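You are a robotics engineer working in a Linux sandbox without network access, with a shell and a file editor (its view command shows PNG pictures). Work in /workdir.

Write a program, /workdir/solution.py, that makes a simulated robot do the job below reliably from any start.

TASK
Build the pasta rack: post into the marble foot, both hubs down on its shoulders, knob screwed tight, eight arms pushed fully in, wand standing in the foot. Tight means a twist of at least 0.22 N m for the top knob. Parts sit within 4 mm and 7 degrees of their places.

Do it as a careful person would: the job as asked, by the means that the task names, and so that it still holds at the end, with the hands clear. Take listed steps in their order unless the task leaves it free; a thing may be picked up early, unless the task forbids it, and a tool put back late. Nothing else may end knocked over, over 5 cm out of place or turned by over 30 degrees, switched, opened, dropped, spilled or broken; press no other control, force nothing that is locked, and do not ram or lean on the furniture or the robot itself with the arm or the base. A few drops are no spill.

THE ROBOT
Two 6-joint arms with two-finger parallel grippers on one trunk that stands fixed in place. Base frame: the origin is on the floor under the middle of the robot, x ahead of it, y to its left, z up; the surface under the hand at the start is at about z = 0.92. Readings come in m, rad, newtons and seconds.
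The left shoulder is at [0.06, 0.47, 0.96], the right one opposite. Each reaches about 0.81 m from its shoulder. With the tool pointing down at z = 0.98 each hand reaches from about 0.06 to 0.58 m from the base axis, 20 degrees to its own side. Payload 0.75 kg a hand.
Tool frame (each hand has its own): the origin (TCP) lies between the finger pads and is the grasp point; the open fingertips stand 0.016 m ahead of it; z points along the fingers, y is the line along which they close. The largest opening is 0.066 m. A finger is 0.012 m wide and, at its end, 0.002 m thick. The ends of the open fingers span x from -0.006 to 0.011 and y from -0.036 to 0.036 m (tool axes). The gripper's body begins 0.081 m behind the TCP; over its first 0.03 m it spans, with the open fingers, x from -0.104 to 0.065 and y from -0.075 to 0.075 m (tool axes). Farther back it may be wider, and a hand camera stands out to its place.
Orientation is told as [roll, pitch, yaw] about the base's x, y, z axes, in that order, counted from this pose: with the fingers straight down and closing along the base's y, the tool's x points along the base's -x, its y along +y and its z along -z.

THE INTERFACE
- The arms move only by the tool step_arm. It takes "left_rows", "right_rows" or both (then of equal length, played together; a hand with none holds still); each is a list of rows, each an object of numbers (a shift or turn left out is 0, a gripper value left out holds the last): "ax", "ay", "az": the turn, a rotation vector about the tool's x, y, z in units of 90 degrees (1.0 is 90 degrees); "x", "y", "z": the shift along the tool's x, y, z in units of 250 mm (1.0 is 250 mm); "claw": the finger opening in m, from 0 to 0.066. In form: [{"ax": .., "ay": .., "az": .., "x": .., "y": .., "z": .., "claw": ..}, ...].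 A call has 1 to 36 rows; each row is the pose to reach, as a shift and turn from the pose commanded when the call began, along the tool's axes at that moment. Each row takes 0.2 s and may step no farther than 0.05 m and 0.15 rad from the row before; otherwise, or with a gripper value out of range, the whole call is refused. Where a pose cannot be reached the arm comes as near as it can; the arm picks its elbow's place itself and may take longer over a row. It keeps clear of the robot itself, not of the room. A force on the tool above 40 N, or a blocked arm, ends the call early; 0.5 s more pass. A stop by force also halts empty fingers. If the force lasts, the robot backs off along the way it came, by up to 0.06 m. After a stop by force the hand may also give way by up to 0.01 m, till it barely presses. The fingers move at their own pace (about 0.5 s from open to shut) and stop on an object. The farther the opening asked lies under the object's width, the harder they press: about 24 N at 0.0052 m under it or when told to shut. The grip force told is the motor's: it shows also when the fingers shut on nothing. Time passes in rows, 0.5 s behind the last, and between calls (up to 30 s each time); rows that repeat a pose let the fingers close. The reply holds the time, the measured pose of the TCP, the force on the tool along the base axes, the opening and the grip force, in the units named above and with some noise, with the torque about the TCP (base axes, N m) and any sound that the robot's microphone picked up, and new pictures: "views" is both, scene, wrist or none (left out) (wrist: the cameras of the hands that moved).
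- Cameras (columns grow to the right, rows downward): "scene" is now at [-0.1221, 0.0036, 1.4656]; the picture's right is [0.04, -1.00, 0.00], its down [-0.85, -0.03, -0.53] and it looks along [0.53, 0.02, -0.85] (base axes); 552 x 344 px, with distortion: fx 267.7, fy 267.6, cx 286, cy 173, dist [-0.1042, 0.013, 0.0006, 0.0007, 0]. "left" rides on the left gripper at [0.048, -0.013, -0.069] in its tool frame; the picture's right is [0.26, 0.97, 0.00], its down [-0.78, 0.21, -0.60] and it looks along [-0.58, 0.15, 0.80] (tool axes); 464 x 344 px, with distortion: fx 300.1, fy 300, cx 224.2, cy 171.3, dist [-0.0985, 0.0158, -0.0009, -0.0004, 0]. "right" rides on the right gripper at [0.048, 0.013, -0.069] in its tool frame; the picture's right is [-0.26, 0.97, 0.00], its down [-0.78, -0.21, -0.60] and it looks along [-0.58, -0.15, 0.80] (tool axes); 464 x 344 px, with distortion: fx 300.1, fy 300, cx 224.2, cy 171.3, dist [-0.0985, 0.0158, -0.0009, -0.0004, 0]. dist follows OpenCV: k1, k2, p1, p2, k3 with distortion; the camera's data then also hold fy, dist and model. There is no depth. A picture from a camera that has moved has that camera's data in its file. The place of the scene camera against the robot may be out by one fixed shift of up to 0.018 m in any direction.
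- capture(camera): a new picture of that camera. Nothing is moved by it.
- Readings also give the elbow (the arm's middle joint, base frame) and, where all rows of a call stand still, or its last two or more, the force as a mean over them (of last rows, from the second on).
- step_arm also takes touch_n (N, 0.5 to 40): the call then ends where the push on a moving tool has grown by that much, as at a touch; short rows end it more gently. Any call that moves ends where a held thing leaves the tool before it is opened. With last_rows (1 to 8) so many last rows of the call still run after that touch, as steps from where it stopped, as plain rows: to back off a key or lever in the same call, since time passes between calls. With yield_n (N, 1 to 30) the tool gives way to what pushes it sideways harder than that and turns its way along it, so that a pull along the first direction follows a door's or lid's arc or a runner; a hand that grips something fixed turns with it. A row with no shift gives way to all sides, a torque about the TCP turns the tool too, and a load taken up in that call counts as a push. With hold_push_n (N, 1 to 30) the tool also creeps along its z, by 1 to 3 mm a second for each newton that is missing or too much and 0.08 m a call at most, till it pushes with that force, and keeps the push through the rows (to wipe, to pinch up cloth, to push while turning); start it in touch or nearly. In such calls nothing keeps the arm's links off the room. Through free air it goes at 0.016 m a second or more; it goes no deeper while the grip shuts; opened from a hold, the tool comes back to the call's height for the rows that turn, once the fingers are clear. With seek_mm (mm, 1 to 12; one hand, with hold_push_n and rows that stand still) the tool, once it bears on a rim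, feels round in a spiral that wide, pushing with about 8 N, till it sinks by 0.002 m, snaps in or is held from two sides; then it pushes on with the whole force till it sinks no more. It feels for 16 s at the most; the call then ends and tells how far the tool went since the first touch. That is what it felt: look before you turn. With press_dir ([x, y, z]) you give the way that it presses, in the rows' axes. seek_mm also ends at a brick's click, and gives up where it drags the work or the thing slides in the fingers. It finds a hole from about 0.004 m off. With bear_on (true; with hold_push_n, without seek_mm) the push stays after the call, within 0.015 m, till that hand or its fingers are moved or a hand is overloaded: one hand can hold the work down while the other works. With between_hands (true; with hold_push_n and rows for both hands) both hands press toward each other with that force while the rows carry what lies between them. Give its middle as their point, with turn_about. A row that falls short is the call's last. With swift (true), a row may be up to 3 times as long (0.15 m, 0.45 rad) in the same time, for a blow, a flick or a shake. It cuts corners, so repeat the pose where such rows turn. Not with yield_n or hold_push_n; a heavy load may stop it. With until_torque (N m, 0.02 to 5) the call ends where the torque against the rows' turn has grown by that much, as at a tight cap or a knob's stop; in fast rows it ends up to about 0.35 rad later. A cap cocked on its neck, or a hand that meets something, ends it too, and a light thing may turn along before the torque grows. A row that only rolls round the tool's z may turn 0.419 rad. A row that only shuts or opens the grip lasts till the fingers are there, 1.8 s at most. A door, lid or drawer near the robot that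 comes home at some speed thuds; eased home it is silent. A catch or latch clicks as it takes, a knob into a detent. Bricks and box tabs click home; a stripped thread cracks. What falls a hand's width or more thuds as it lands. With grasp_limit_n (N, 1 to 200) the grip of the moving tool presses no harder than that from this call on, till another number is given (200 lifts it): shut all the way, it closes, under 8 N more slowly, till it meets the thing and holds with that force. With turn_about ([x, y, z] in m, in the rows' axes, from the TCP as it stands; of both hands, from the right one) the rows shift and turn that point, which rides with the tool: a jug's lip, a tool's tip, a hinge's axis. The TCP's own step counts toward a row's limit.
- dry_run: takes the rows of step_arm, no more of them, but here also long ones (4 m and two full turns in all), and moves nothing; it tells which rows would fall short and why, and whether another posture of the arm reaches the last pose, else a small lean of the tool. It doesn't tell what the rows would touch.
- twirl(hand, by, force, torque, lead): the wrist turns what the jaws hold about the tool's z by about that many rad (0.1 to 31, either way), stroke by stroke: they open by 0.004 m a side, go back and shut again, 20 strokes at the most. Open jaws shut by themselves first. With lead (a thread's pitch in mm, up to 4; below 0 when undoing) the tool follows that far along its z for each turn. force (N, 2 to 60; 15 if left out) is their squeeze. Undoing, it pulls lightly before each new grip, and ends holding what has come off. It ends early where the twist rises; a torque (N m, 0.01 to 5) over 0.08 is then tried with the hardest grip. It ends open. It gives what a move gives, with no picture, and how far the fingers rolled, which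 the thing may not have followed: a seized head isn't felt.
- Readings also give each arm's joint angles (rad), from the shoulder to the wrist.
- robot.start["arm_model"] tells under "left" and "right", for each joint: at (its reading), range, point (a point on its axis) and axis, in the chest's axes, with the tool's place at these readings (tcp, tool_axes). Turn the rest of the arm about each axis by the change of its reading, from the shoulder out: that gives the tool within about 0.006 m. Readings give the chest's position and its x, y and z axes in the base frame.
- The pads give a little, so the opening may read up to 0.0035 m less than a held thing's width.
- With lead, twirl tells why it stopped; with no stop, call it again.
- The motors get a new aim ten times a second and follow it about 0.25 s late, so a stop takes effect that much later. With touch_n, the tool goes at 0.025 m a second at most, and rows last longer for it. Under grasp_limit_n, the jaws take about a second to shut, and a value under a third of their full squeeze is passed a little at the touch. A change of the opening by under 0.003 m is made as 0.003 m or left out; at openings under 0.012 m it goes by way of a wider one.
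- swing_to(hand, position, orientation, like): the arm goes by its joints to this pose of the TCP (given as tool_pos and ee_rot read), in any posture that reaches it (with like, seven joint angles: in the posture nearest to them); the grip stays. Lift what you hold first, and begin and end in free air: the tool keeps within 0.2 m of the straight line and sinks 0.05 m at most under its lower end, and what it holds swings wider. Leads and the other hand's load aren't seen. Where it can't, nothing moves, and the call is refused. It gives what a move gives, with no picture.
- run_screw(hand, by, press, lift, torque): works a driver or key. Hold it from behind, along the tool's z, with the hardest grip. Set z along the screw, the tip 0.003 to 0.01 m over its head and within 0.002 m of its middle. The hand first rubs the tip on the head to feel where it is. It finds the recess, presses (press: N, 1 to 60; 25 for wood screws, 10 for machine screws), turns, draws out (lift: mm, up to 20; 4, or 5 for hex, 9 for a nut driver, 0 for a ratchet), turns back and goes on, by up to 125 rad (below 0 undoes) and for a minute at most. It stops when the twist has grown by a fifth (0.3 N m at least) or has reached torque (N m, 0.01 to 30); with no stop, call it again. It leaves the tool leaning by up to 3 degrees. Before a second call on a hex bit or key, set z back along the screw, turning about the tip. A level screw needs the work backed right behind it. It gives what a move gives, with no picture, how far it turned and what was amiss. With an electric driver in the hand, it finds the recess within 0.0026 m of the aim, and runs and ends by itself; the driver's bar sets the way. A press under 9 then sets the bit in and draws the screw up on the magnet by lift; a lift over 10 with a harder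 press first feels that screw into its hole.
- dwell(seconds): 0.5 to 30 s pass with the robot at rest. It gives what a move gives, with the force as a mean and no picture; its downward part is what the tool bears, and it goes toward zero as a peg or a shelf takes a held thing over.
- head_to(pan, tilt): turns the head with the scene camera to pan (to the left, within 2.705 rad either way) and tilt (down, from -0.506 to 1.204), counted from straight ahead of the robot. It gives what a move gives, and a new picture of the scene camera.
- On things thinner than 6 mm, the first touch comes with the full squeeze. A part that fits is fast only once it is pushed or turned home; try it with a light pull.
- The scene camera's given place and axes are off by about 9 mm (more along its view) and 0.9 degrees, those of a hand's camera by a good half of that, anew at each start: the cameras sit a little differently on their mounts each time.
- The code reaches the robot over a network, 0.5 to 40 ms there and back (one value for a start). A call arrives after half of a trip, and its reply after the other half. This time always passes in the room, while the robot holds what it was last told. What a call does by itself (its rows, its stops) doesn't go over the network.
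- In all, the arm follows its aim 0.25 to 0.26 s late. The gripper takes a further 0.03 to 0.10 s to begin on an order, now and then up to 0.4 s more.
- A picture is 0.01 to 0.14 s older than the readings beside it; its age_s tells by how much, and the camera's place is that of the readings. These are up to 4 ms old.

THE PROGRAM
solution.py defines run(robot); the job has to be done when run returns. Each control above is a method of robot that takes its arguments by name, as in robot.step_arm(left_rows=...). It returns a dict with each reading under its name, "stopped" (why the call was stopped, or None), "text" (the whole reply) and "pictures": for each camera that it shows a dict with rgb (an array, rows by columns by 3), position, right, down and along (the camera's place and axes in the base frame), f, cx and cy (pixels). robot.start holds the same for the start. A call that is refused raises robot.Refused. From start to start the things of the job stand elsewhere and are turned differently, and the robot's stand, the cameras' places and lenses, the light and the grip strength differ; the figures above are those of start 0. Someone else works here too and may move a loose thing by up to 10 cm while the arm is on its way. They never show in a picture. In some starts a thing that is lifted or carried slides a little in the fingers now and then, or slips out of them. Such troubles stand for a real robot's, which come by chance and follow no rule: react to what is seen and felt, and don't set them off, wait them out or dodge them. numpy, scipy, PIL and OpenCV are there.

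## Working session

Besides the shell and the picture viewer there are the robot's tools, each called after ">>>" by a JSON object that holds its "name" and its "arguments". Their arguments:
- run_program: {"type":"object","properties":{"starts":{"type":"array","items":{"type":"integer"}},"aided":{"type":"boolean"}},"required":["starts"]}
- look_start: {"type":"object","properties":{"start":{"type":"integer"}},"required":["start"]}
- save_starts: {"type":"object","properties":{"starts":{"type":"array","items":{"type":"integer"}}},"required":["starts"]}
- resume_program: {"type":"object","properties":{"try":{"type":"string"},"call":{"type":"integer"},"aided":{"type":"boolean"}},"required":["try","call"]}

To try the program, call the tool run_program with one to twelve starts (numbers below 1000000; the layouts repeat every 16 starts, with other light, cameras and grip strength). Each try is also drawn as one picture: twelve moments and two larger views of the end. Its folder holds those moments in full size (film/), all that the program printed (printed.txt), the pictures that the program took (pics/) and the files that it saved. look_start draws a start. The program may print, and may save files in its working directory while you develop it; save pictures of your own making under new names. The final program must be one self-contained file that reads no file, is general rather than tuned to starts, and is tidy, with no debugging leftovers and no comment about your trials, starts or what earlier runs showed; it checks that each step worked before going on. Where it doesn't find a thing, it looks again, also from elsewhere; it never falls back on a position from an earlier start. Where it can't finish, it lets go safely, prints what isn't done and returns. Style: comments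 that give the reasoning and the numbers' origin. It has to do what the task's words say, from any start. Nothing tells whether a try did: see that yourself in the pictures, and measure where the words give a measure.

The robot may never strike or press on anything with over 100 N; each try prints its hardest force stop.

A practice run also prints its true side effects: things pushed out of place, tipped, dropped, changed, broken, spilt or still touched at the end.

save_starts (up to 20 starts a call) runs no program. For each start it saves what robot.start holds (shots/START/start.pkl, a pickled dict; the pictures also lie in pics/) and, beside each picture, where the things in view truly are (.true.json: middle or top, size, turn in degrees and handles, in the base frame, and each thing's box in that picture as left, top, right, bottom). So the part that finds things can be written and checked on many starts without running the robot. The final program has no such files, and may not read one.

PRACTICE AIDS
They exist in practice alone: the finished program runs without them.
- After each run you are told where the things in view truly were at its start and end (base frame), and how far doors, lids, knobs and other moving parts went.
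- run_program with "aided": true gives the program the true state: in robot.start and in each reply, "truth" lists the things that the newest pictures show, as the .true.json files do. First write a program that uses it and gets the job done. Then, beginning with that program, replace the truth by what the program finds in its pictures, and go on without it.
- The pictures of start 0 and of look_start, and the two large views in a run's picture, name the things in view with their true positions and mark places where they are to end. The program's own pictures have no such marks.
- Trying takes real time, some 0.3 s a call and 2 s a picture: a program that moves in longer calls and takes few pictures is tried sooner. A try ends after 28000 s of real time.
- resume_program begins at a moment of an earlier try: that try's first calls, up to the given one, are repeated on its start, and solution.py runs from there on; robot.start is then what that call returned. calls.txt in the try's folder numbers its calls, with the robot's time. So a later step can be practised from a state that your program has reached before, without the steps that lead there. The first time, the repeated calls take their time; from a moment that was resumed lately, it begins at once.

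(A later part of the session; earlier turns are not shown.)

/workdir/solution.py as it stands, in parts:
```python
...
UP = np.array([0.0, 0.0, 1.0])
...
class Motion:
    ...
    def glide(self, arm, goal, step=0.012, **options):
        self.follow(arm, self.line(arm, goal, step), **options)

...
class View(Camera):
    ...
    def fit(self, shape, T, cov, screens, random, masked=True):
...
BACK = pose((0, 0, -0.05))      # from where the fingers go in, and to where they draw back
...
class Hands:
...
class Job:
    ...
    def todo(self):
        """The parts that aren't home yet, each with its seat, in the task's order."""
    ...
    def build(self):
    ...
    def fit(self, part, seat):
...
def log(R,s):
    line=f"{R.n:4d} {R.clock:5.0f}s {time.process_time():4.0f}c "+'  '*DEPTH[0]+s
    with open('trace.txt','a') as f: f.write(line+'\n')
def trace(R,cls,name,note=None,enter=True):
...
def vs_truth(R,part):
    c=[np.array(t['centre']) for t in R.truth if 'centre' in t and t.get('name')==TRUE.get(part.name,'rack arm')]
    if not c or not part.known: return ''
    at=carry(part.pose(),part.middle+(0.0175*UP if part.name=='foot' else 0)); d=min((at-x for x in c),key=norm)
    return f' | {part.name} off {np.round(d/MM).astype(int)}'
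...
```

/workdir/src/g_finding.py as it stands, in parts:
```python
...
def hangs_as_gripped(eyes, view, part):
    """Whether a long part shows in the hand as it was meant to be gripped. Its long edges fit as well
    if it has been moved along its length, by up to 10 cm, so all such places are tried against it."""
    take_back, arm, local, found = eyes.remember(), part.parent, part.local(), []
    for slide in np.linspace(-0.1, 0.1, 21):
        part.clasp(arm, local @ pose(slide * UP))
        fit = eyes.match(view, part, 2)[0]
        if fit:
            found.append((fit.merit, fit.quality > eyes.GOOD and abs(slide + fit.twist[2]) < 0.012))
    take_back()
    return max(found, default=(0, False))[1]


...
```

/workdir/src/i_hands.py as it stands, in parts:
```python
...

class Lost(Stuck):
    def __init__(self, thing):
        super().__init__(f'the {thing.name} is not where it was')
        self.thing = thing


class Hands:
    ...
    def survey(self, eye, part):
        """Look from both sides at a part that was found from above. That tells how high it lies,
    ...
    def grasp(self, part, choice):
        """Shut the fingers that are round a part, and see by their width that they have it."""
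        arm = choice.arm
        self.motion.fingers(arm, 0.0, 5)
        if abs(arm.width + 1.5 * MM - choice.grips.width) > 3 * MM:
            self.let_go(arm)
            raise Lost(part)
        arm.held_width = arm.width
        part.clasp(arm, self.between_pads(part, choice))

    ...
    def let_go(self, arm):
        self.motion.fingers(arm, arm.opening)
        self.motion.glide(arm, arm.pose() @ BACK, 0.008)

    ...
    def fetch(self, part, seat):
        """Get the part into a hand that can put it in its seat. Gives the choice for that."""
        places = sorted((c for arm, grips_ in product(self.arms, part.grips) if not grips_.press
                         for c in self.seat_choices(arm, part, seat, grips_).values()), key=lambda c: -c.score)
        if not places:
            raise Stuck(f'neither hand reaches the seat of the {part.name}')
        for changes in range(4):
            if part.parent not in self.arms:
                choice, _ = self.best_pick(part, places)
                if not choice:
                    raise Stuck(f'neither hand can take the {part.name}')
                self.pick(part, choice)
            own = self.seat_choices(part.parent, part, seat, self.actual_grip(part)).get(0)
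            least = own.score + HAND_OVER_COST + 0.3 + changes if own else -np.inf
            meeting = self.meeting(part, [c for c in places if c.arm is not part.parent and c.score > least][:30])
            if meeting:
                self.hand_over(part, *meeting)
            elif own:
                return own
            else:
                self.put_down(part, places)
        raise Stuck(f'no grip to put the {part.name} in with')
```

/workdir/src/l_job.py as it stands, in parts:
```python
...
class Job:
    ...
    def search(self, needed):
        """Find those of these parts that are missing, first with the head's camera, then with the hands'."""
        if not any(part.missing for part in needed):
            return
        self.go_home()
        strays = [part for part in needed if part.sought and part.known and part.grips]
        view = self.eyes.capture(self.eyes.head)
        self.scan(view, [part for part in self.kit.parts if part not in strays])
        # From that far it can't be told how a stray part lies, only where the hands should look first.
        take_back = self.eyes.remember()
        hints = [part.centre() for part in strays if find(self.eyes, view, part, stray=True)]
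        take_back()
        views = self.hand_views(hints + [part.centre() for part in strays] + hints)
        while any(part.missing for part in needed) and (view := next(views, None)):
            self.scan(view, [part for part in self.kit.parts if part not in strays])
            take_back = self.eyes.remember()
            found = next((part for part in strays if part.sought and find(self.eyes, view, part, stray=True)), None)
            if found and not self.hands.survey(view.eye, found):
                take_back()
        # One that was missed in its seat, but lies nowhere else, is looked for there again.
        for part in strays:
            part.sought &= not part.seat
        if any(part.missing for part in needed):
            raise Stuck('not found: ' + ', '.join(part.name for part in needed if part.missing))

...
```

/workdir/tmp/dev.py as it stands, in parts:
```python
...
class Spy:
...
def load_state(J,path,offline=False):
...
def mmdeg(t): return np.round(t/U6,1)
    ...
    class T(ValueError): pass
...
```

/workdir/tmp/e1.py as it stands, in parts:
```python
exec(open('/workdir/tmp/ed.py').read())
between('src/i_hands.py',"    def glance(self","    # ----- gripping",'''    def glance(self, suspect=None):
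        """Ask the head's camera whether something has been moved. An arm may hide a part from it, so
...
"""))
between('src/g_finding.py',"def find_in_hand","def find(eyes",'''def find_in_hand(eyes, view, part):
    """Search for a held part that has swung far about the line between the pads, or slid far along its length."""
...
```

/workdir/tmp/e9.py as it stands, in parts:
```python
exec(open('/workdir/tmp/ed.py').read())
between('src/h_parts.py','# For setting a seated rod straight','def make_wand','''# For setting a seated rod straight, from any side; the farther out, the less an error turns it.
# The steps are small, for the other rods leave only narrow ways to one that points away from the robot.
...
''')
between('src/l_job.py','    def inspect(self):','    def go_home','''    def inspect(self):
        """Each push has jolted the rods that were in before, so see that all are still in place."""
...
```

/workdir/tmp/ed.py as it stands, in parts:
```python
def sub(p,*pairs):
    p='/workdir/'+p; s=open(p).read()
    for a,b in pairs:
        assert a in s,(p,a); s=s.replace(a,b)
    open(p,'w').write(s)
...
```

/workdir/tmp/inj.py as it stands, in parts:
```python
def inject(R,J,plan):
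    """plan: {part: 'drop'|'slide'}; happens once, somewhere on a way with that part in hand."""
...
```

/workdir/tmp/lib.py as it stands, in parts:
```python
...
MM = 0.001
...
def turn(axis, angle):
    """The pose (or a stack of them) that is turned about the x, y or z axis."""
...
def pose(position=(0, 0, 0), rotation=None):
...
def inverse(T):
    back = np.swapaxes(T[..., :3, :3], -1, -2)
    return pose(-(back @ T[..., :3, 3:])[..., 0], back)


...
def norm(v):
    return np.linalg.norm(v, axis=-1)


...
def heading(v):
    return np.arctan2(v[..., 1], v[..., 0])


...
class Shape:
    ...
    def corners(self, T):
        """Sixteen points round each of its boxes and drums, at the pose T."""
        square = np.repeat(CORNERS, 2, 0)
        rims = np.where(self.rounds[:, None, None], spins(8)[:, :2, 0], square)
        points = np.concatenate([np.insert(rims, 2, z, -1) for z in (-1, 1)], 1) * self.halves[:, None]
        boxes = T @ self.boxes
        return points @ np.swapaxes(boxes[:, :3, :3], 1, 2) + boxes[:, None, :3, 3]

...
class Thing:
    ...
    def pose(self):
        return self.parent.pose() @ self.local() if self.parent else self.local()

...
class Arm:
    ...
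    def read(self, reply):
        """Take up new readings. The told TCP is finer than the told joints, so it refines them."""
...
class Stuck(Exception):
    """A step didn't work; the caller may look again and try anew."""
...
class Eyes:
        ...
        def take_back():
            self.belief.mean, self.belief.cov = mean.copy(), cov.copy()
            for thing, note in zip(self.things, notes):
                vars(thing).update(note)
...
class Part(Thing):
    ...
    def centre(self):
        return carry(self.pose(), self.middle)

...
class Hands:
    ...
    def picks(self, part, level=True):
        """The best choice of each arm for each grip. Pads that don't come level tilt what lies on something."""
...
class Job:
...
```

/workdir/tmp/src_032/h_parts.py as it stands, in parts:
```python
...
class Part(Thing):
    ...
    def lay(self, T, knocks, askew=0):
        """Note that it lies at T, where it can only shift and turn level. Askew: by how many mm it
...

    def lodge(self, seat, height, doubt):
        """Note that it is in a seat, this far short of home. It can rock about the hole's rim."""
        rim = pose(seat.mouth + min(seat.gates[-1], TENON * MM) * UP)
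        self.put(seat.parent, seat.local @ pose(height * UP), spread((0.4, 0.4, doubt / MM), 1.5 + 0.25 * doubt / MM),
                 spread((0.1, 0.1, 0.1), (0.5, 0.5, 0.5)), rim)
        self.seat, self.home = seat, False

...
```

```bash
cd /workdir && cp tmp/solution_032.py solution.py; for s in 81 83 89; do echo == $s; grep -n "Setback: neither" runs/035_start$s/trace.txt | head -1; n=$(grep -n "Setback: neither" runs/035_start$s/trace.txt | head -1 | cut -d: -f1); sed -n "$((n-12)),$((n))p" runs/035_start$s/trace.txt | cut -c1-170; ls runs/035_start$s | grep state | tr '\n' ' '; done; echo; grep -h "survey" runs/035_start*/trace.txt | grep -e '->' | cut -c18-150
```

```text
== 81
48:  62   186s   27c PRINT Setback: neither hand can take the post.
  49   139s   18c   fetch !! the post is not where it was
  49   139s   18c fit !! the post is not where it was
  49   139s   18c PRINT Setback: the post is not where it was.
  54   148s   22c find scene post True -> True [0.33 0.29 0.93] z[0.   1.   0.03] | post off [ 2  8 -4]
  57   163s   26c find left post True -> True [0.33 0.29 0.93] z[0.02 1.   0.01] | post off [ 0  6 -2]
  57   163s   26c survey left post
  59   172s   27c   contrast 0.52 | post off [-3  5 -2]
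  62   186s   27c   contrast 0.46 | post off [ 0  5 -1]
  62   186s   27c survey -> True [0.33 0.29 0.93] z[0.01 1.   0.02] | post off [ 0  5 -1]
  62   186s   27c fit post @foot:140
  62   186s   27c   fetch !! neither hand can take the post
  62   186s   27c fit !! neither hand can take the post
  62   186s   27c PRINT Setback: neither hand can take the post.
state_0035.pkl state_0062.pkl state_0064.pkl state_0066.pkl state_0068.pkl state_0070.pkl state_0072.pkl state_0074.pkl state_0076.pkl state_0078.pkl state_0080.pkl state_0082.pkl state_hang0046.pkl == 83
64:  90   249s   39c PRINT Setback: neither hand can take the post.
  78   208s   31c   fetch !! the post is not where it was
  78   208s   31c fit !! the post is not where it was
  78   208s   31c PRINT Setback: the post is not where it was.
  84   223s   34c find scene post True -> True [0.3  0.32 0.93] z[-0.05  1.    0.02] | post off [ 0  6 -4]
  86   230s   38c find left post True -> True [0.3  0.31 0.93] z[-0.03  1.   -0.02] | post off [ 1  3 -5]
  86   230s   38c survey left post
  88   240s   39c   contrast 0.60 | post off [-1  4  1]
  90   249s   39c   contrast 0.40 | post off [-2  4  0]
  90   249s   39c survey -> True [0.29 0.31 0.93] z[-0.03  1.   -0.  ] | post off [-2  4  0]
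  90   249s   39c fit post @foot:172
  90   249s   39c   fetch !! neither hand can take the post
  90   249s   39c fit !! neither hand can take the post
  90   249s   39c PRINT Setback: neither hand can take the post.
state_0036.pkl state_0062.pkl state_0090.pkl state_0092.pkl state_0094.pkl state_0096.pkl state_0098.pkl state_0100.pkl state_0102.pkl state_0104.pkl state_0106.pkl state_0108.pkl state_hang0048.pkl state_hang0075.pkl == 89
48:  59   163s   28c PRINT Setback: neither hand can take the post.
  48   132s   19c   fetch !! the post is not where it was
  48   132s   19c fit !! the post is not where it was
  48   132s   19c PRINT Setback: the post is not where it was.
  53   140s   23c find scene post True -> True [0.3  0.3  0.93] z[-0.06  1.    0.01] | post off [ 6  4 -2]
  55   149s   27c find left post True -> True [0.3  0.29 0.94] z[-0.05  1.   -0.01] | post off [4 2 3]
  55   149s   27c survey left post
  57   155s   27c   contrast 0.65 | post off [4 2 0]
  59   163s   27c   contrast 0.64 | post off [ 4  2 -2]
  59   163s   27c survey -> True [0.3  0.29 0.93] z[-0.06  1.    0.  ] | post off [ 4  2 -2]
  59   163s   27c fit post @foot:150
  59   163s   28c   fetch !! neither hand can take the post
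  59   163s   28c fit !! neither hand can take the post
  59   163s   28c PRINT Setback: neither hand can take the post.
state_0034.pkl state_0059.pkl state_0061.pkl state_0063.pkl state_0065.pkl state_0067.pkl state_0069.pkl state_0071.pkl state_0073.pkl state_0075.pkl state_0077.pkl state_0079.pkl state_hang0045.pkl 
 survey -> True [0.32 0.3  0.93] z[-0.09  1.    0.  ] | post off [4 0 0]
 survey -> True [0.32 0.3  0.93] z[-0.1   0.99  0.  ] | post off [4 0 0]
 survey -> True [0.32 0.3  0.93] z[-0.1  1.  -0. ] | post off [3 0 0]
 survey -> True [0.32 0.39 0.93] z[-0.1  1.  -0. ] | post off [3 0 0]
 survey -> False [0.24 0.34 0.96] z[ 0.    1.   -0.04] | post off [-66  16  23]
 survey -> True [0.32 0.33 0.93] z[-0.05  1.    0.  ] | post off [7 2 1]
 survey -> True [0.32 0.33 0.93] z[-0.06  1.    0.  ] | post off [8 3 0]
 survey -> True [0.32 0.33 0.93] z[-0.07  1.   -0.  ] | post off [8 3 1]
 survey -> True [0.33 0.29 0.93] z[0.01 1.   0.02] | post off [ 0  5 -1]
 survey -> True [0.34 0.3  0.93] z[-0.01  1.    0.  ] | post off [-1 -3  1]
 survey -> True [0.34 0.3  0.93] z[0. 1. 0.] | post off [-1 -2  0]
 survey -> True [0.34 0.3  0.93] z[-0.  1.  0.] | post off [-2 -3  0]
 survey -> True [0.29 0.31 0.93] z[-0.04  1.    0.  ] | post off [-3  4  0]
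 survey -> True [0.29 0.31 0.93] z[-0.03  1.   -0.  ] | post off [-2  4  0]
 survey -> True [0.32 0.32 0.93] z[0.08 1.   0.  ] | post off [ 3 -1  0]
 survey -> True [0.32 0.32 0.93] z[0.07 1.   0.01] | post off [3 0 0]
 survey -> True [0.32 0.32 0.93] z[ 0.07  1.   -0.  ] | post off [ 3 -1  0]
 survey -> True [0.29 0.32 0.93] z[0.04 1.   0.  ] | post off [-1  2  0]
 survey -> True [0.29 0.32 0.93] z[0.04 1.   0.01] | post off [-1  3  0]
 survey -> True [0.29 0.32 0.93] z[0.04 1.   0.  ] | post off [-1  3  0]
 survey -> True [0.3  0.23 0.93] z[-0.02  1.    0.  ] | post off [ 3 -1  0]
 survey -> True [0.3  0.23 0.93] z[-0.02  1.    0.  ] | post off [ 3 -3  0]
 survey -> True [0.3  0.23 0.93] z[-0.  1.  0.] | post off [ 3 -2  0]
 survey -> True [0.3  0.31 0.93] z[0.03 1.   0.  ] | post off [1 1 0]
 survey -> True [0.29 0.31 0.93] z[0.05 1.   0.  ] | post off [0 0 0]
 survey -> True [0.29 0.31 0.93] z[ 0.04  1.   -0.  ] | post off [0 0 1]
 survey -> True [0.3  0.29 0.93] z[-0.06  1.    0.  ] | post off [ 4  2 -2]
 survey -> True [0.36 0.27 0.93] z[0.14 0.99 0.  ] | post off [ 1 -2  1]
 survey -> False [0.36 0.26 0.94] z[ 0.15  0.99 -0.01] | post off [ 0 -5 11]
 survey -> True [0.37 0.26 0.93] z[0.15 0.99 0.  ] | post off [ 1 -2  0]
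 survey -> True [0.37 0.26 0.93] z[0.15 0.99 0.  ] | post off [ 1 -2  1]
 survey -> True [0.3  0.29 0.93] z[-0.04  1.    0.  ] | post off [-7  0 -1]
 survey -> True [0.3  0.3  0.93] z[-0.04  1.    0.  ] | post off [-7  0 -1]
 survey -> True [0.31 0.29 0.93] z[-0.05  1.    0.  ] | post off [-8  0 -1]
```

```bash
cd /workdir && ls tmp/*.py | tr '\n' ' '; echo; cat > tmp/o_take.py <<'E'
import sys,pickle,glob
exec(open('/workdir/tmp/lib.py').read()); exec(open('/workdir/tmp/dev.py').read())
class Fake:
    class Refused(Exception): pass
    start=pickle.load(open('/workdir/shots/0/start.pkl','rb')); n=0; clock=0; truth=[]
def load(path):
    J=Job(Fake()); load_state(J,path,True); return J
if __name__=='__main__':
  for run,st in (('81','0062'),('83','0090'),('89','0059'),('83','0062'),('80',None)):
    f=f'runs/035_start{run}/state_{st}.pkl' if st else sorted(glob.glob(f'runs/035_start{run}/state_0*.pkl'))[1]
    J=load(f); H=J.hands; p=H.kit.post; T=p.pose()
    print(run,'centre',np.round(p.centre(),4),'row z',np.round(T[2,:3],3),'picks',len(H.picks(p)),len(H.picks(p,False)),'sd',mmdeg(np.sqrt(np.diag(H.belief.cov[p.slot,p.slot]))))
E
python3 tmp/o_take.py
```

```text
tmp/a.py tmp/a_math.py tmp/b2.py tmp/bundle.py tmp/dev.py tmp/e1.py tmp/e2.py tmp/e3.py tmp/e9.py tmp/ed.py tmp/em.py tmp/em2.py tmp/em3.py tmp/end30.py tmp/end32.py tmp/endx.py tmp/fin.py tmp/fin2.py tmp/fin3.py tmp/fing.py tmp/full.py tmp/g1.py tmp/geo.py tmp/gs.py tmp/inj.py tmp/kin.py tmp/kp.py tmp/lastpics.py tmp/lib.py tmp/lib_023.py tmp/m1.py tmp/m2.py tmp/m3.py tmp/m4.py tmp/mock.py tmp/mv.py tmp/o1.py tmp/o10.py tmp/o2.py tmp/o3.py tmp/o4.py tmp/o5.py tmp/o6.py tmp/o7.py tmp/o8.py tmp/o9.py tmp/off.py tmp/p1.py tmp/p10.py tmp/p2.py tmp/p3.py tmp/p4.py tmp/p5.py tmp/p6.py tmp/p7.py tmp/p8.py tmp/p9.py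 tmp/plot.py tmp/q1.py tmp/q2.py tmp/q3.py tmp/q4.py tmp/q5.py tmp/r1.py tmp/sheet.py tmp/slide.py tmp/solution_030.py tmp/solution_032.py tmp/st.py tmp/tl.py tmp/ts.py tmp/v1.py tmp/v2.py tmp/v3.py tmp/vis0.py tmp/w1.py tmp/w2.py tmp/x1.py tmp/x2.py tmp/x3.py tmp/x4.py 
81 centre [0.33 0.29 0.93] row z [-0.99 -0.1   0.02] picks 0 0 sd [1.3 3.6 3.8 0.4 0.2 0.3]
83 centre [0.29 0.31 0.93] row z [-0.98 -0.2  -0.  ] picks 0 0 sd [1.  3.4 3.7 0.3 0.2 0.3]
89 centre [0.3  0.29 0.93] row z [-1.    0.02  0.  ] picks 0 0 sd [1.  3.5 3.7 0.4 0.2 0.3]
83 centre [0.29 0.31 0.93] row z [-1. -0.  0.] picks 18 18 sd [0.8 3.5 3.7 0.4 0.2 0.2]
80 centre [0.32 0.33 0.93] row z [-1. -0.  0.] picks 24 24 sd [0.8 3.5 3.7 0.4 0.2 0.2]
```

```bash
cd /workdir && python3 - <<'E'
exec(open('tmp/ed.py').read())
sub('src/h_parts.py',("    def lodge(self, seat, height, doubt):",'''    def flatten(self):
        """Seen within 6 mm of lying flat on the table, it does: pictures tell its height and tilt no better."""
        T, flats = self.pose(), np.concatenate([resting @ self.alike for resting in self.restings])
        flat = flats[(flats[:, 2, :3] @ T[2, :3]).argmax()]
        flat = pose(self.centre() * [1, 1, 0]) @ turn('z', heading((T @ inverse(flat))[:3, 0])) @ flat
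        if norm(self.shape.corners(flat) - self.shape.corners(T)).max() < 6 * MM:
            self.lay(flat, 2, 1)

    def lodge(self, seat, height, doubt):'''))
sub('src/l_job.py',("""            if found and not self.hands.survey(view.eye, found):
                take_back()
""","""            if found and self.hands.survey(view.eye, found):
                found.flatten()
            elif found:
                take_back()
"""))
sub('src/i_hands.py',("""class Lost(Stuck):
    def __init__(self, thing):
        super().__init__(f'the {thing.name} is not where it was')
""","""class Lost(Stuck):
    \"\"\"The thing has to be looked for anew.\"\"\"

    def __init__(self, thing, why='is not where it was'):
        super().__init__(f'the {thing.name} {why}')
"""),
("raise Stuck(f'neither hand can take the {part.name}')","raise Lost(part, 'seems to lie where neither hand can take it')"),
("""            self.let_go(arm)
            raise Lost(part)

    def holds""","""            self.let_go(arm)
            raise Lost(part, 'does not hang right in the fingers')

    def holds"""))
E
python3 build.py && cat >> tmp/o_take.py <<'E'
    p.flatten(); T=p.pose(); print('   flat',p.centre().round(4).tolist(),T[2,:3].round(3).tolist(),len(H.picks(p)))
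E
python3 tmp/o_take.py; cat tmp/inj.py
```

```text
81 centre [0.33 0.29 0.93] row z [-0.99 -0.1   0.02] picks 0 0 sd [1.3 3.6 3.8 0.4 0.2 0.3]
   flat [0.3278, 0.2921, 0.933] [-1.0, 0.0, 0.0] 16
83 centre [0.29 0.31 0.93] row z [-0.98 -0.2  -0.  ] picks 0 0 sd [1.  3.4 3.7 0.3 0.2 0.3]
   flat [0.2936, 0.3128, 0.933] [-1.0, 0.0, 0.0] 18
89 centre [0.3  0.29 0.93] row z [-1.    0.02  0.  ] picks 0 0 sd [1.  3.5 3.7 0.4 0.2 0.3]
   flat [0.3009, 0.2947, 0.933] [-1.0, 0.0, 0.0] 17
83 centre [0.29 0.31 0.93] row z [-1. -0.  0.] picks 18 18 sd [0.8 3.5 3.7 0.4 0.2 0.2]
   flat [0.2943, 0.3135, 0.933] [-1.0, 0.0, 0.0] 18
80 centre [0.32 0.33 0.93] row z [-1. -0.  0.] picks 24 24 sd [0.8 3.5 3.7 0.4 0.2 0.2]
   flat [0.3185, 0.3254, 0.933] [-1.0, 0.0, 0.0] 18
def inject(R,J,plan):
    """plan: {part: 'drop'|'slide'}; happens once, somewhere on a way with that part in hand."""
    H=J.hands; M=H.motion; of=M.follow; rnd=np.random.default_rng(int(abs(R.start['right_joint angles'][0])*1e6)+R.n)
    ot=M.travel; state={'on':False}
    def travel(arm,way,**k):
        state['on']=True
        try: return ot(arm,way,**k)
        finally: state['on']=False
    def follow(arm,path,**k):
        held=H.held(arm)
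        if state['on'] and held and held[0] in plan and len(path)>3:
            part=held[0]; kind=plan.pop(part); cut=int(rnd.integers(1,len(path)))
            of(arm,path[:cut],learn=0); rows=arm.name+'_rows'
            log(R,f'INJECT {kind} {part.name} at {np.round(part.centre(),3)}')
            if kind=='drop':
                R.step_arm(**{rows:[dict(claw=min(arm.width+0.016,0.066))]*4+[dict(claw=0.0)]*4}); M.take(R.dwell(seconds=1))
                raise Stuck('injected drop')
            R.step_arm(**{rows:[dict(claw=0.0)]*2},grasp_limit_n=1.5); M.take(R.step_arm(**{rows:[dict(claw=0.0)]*3},grasp_limit_n=200))
            return of(arm,path[cut:],**k)
        return of(arm,path,**k)
    M.travel,M.follow=travel,follow
def main(R,J):
    K=J.kit; rnd=np.random.default_rng(int(sum(abs(x) for x in R.start['right_tool_pos']+R.start['left_tool_pos'])*1e4)+int(R.start['pictures']['scene']['f']*1000))
    plan={}
    big=[K.post,K.pale,K.dark,K.knob][rnd.integers(4)]
    if rnd.random()<0.7: plan[big]='drop' if rnd.random()<0.7 else 'slide'
    st=rnd.permutation(9)[:3]; sticks=K.rods+[K.wand]
    plan[sticks[st[0]]]='slide'; plan[sticks[st[1]]]='drop'; plan[sticks[st[2]]]='drop'
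    log(R,'PLAN '+str({p.name:k for p,k in plan.items()}))
    inject(R,J,plan); J.build(); J.finish()
def run(robot):
    dev_run(robot,main=main)
```

```bash
cd /workdir && python3 - <<'E'
exec(open('tmp/ed.py').read())
sub('src/g_finding.py',("""            found.append((fit.merit, fit.quality > eyes.GOOD and abs(slide + fit.twist[2]) < 0.012))
    take_back()
    return max(found, default=(0, False))[1]
""","""            found.append((fit.merit, slide + fit.twist[2]))
    take_back()
    merit, slide = max(found, default=(0, 0))
    return merit > 0 and abs(slide) < 0.012      # the staging leaves 20 mm over the seat
"""))
s=open('tmp/inj.py').read()
s=s.replace("    inject(R,J,plan); J.build()","""    todo=[rnd.choice([-1,1])*rnd.uniform(0.02,0.09)]; oc=Hands.close_in
    def close_in(s,part,choice):
        if part is K.post and part.parent is None and todo:
            grip=inverse(choice.placed)@choice.tool; z=grip[2,3]; d=float(np.clip(z+todo.pop(),0.036,0.21)-z)
            s.motion.glide(choice.arm,part.pose()@pose(d*UP)@grip@BACK); part.anchor=part.anchor@pose(d*UP); log(R,f'INJECT shift {d*1e3:.0f}')
        return oc(s,part,choice)
    Hands.close_in=close_in
    trace(R,Part,'flatten',lambda p: f'{p.name} {np.round(p.centre(),3).tolist()} {np.round(p.pose()[2,:3],2).tolist()}'+vs_truth(R,p),False)
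    inject(R,J,plan); J.build()""")
s=s.replace("; plan[sticks[st[2]]]='drop'","")
open('tmp/inj2.py','w').write(s)
E
python3 build.py inj2 && python3 -c "import ast;ast.parse(open('solution.py').read())"
```

```text
(no output)
```

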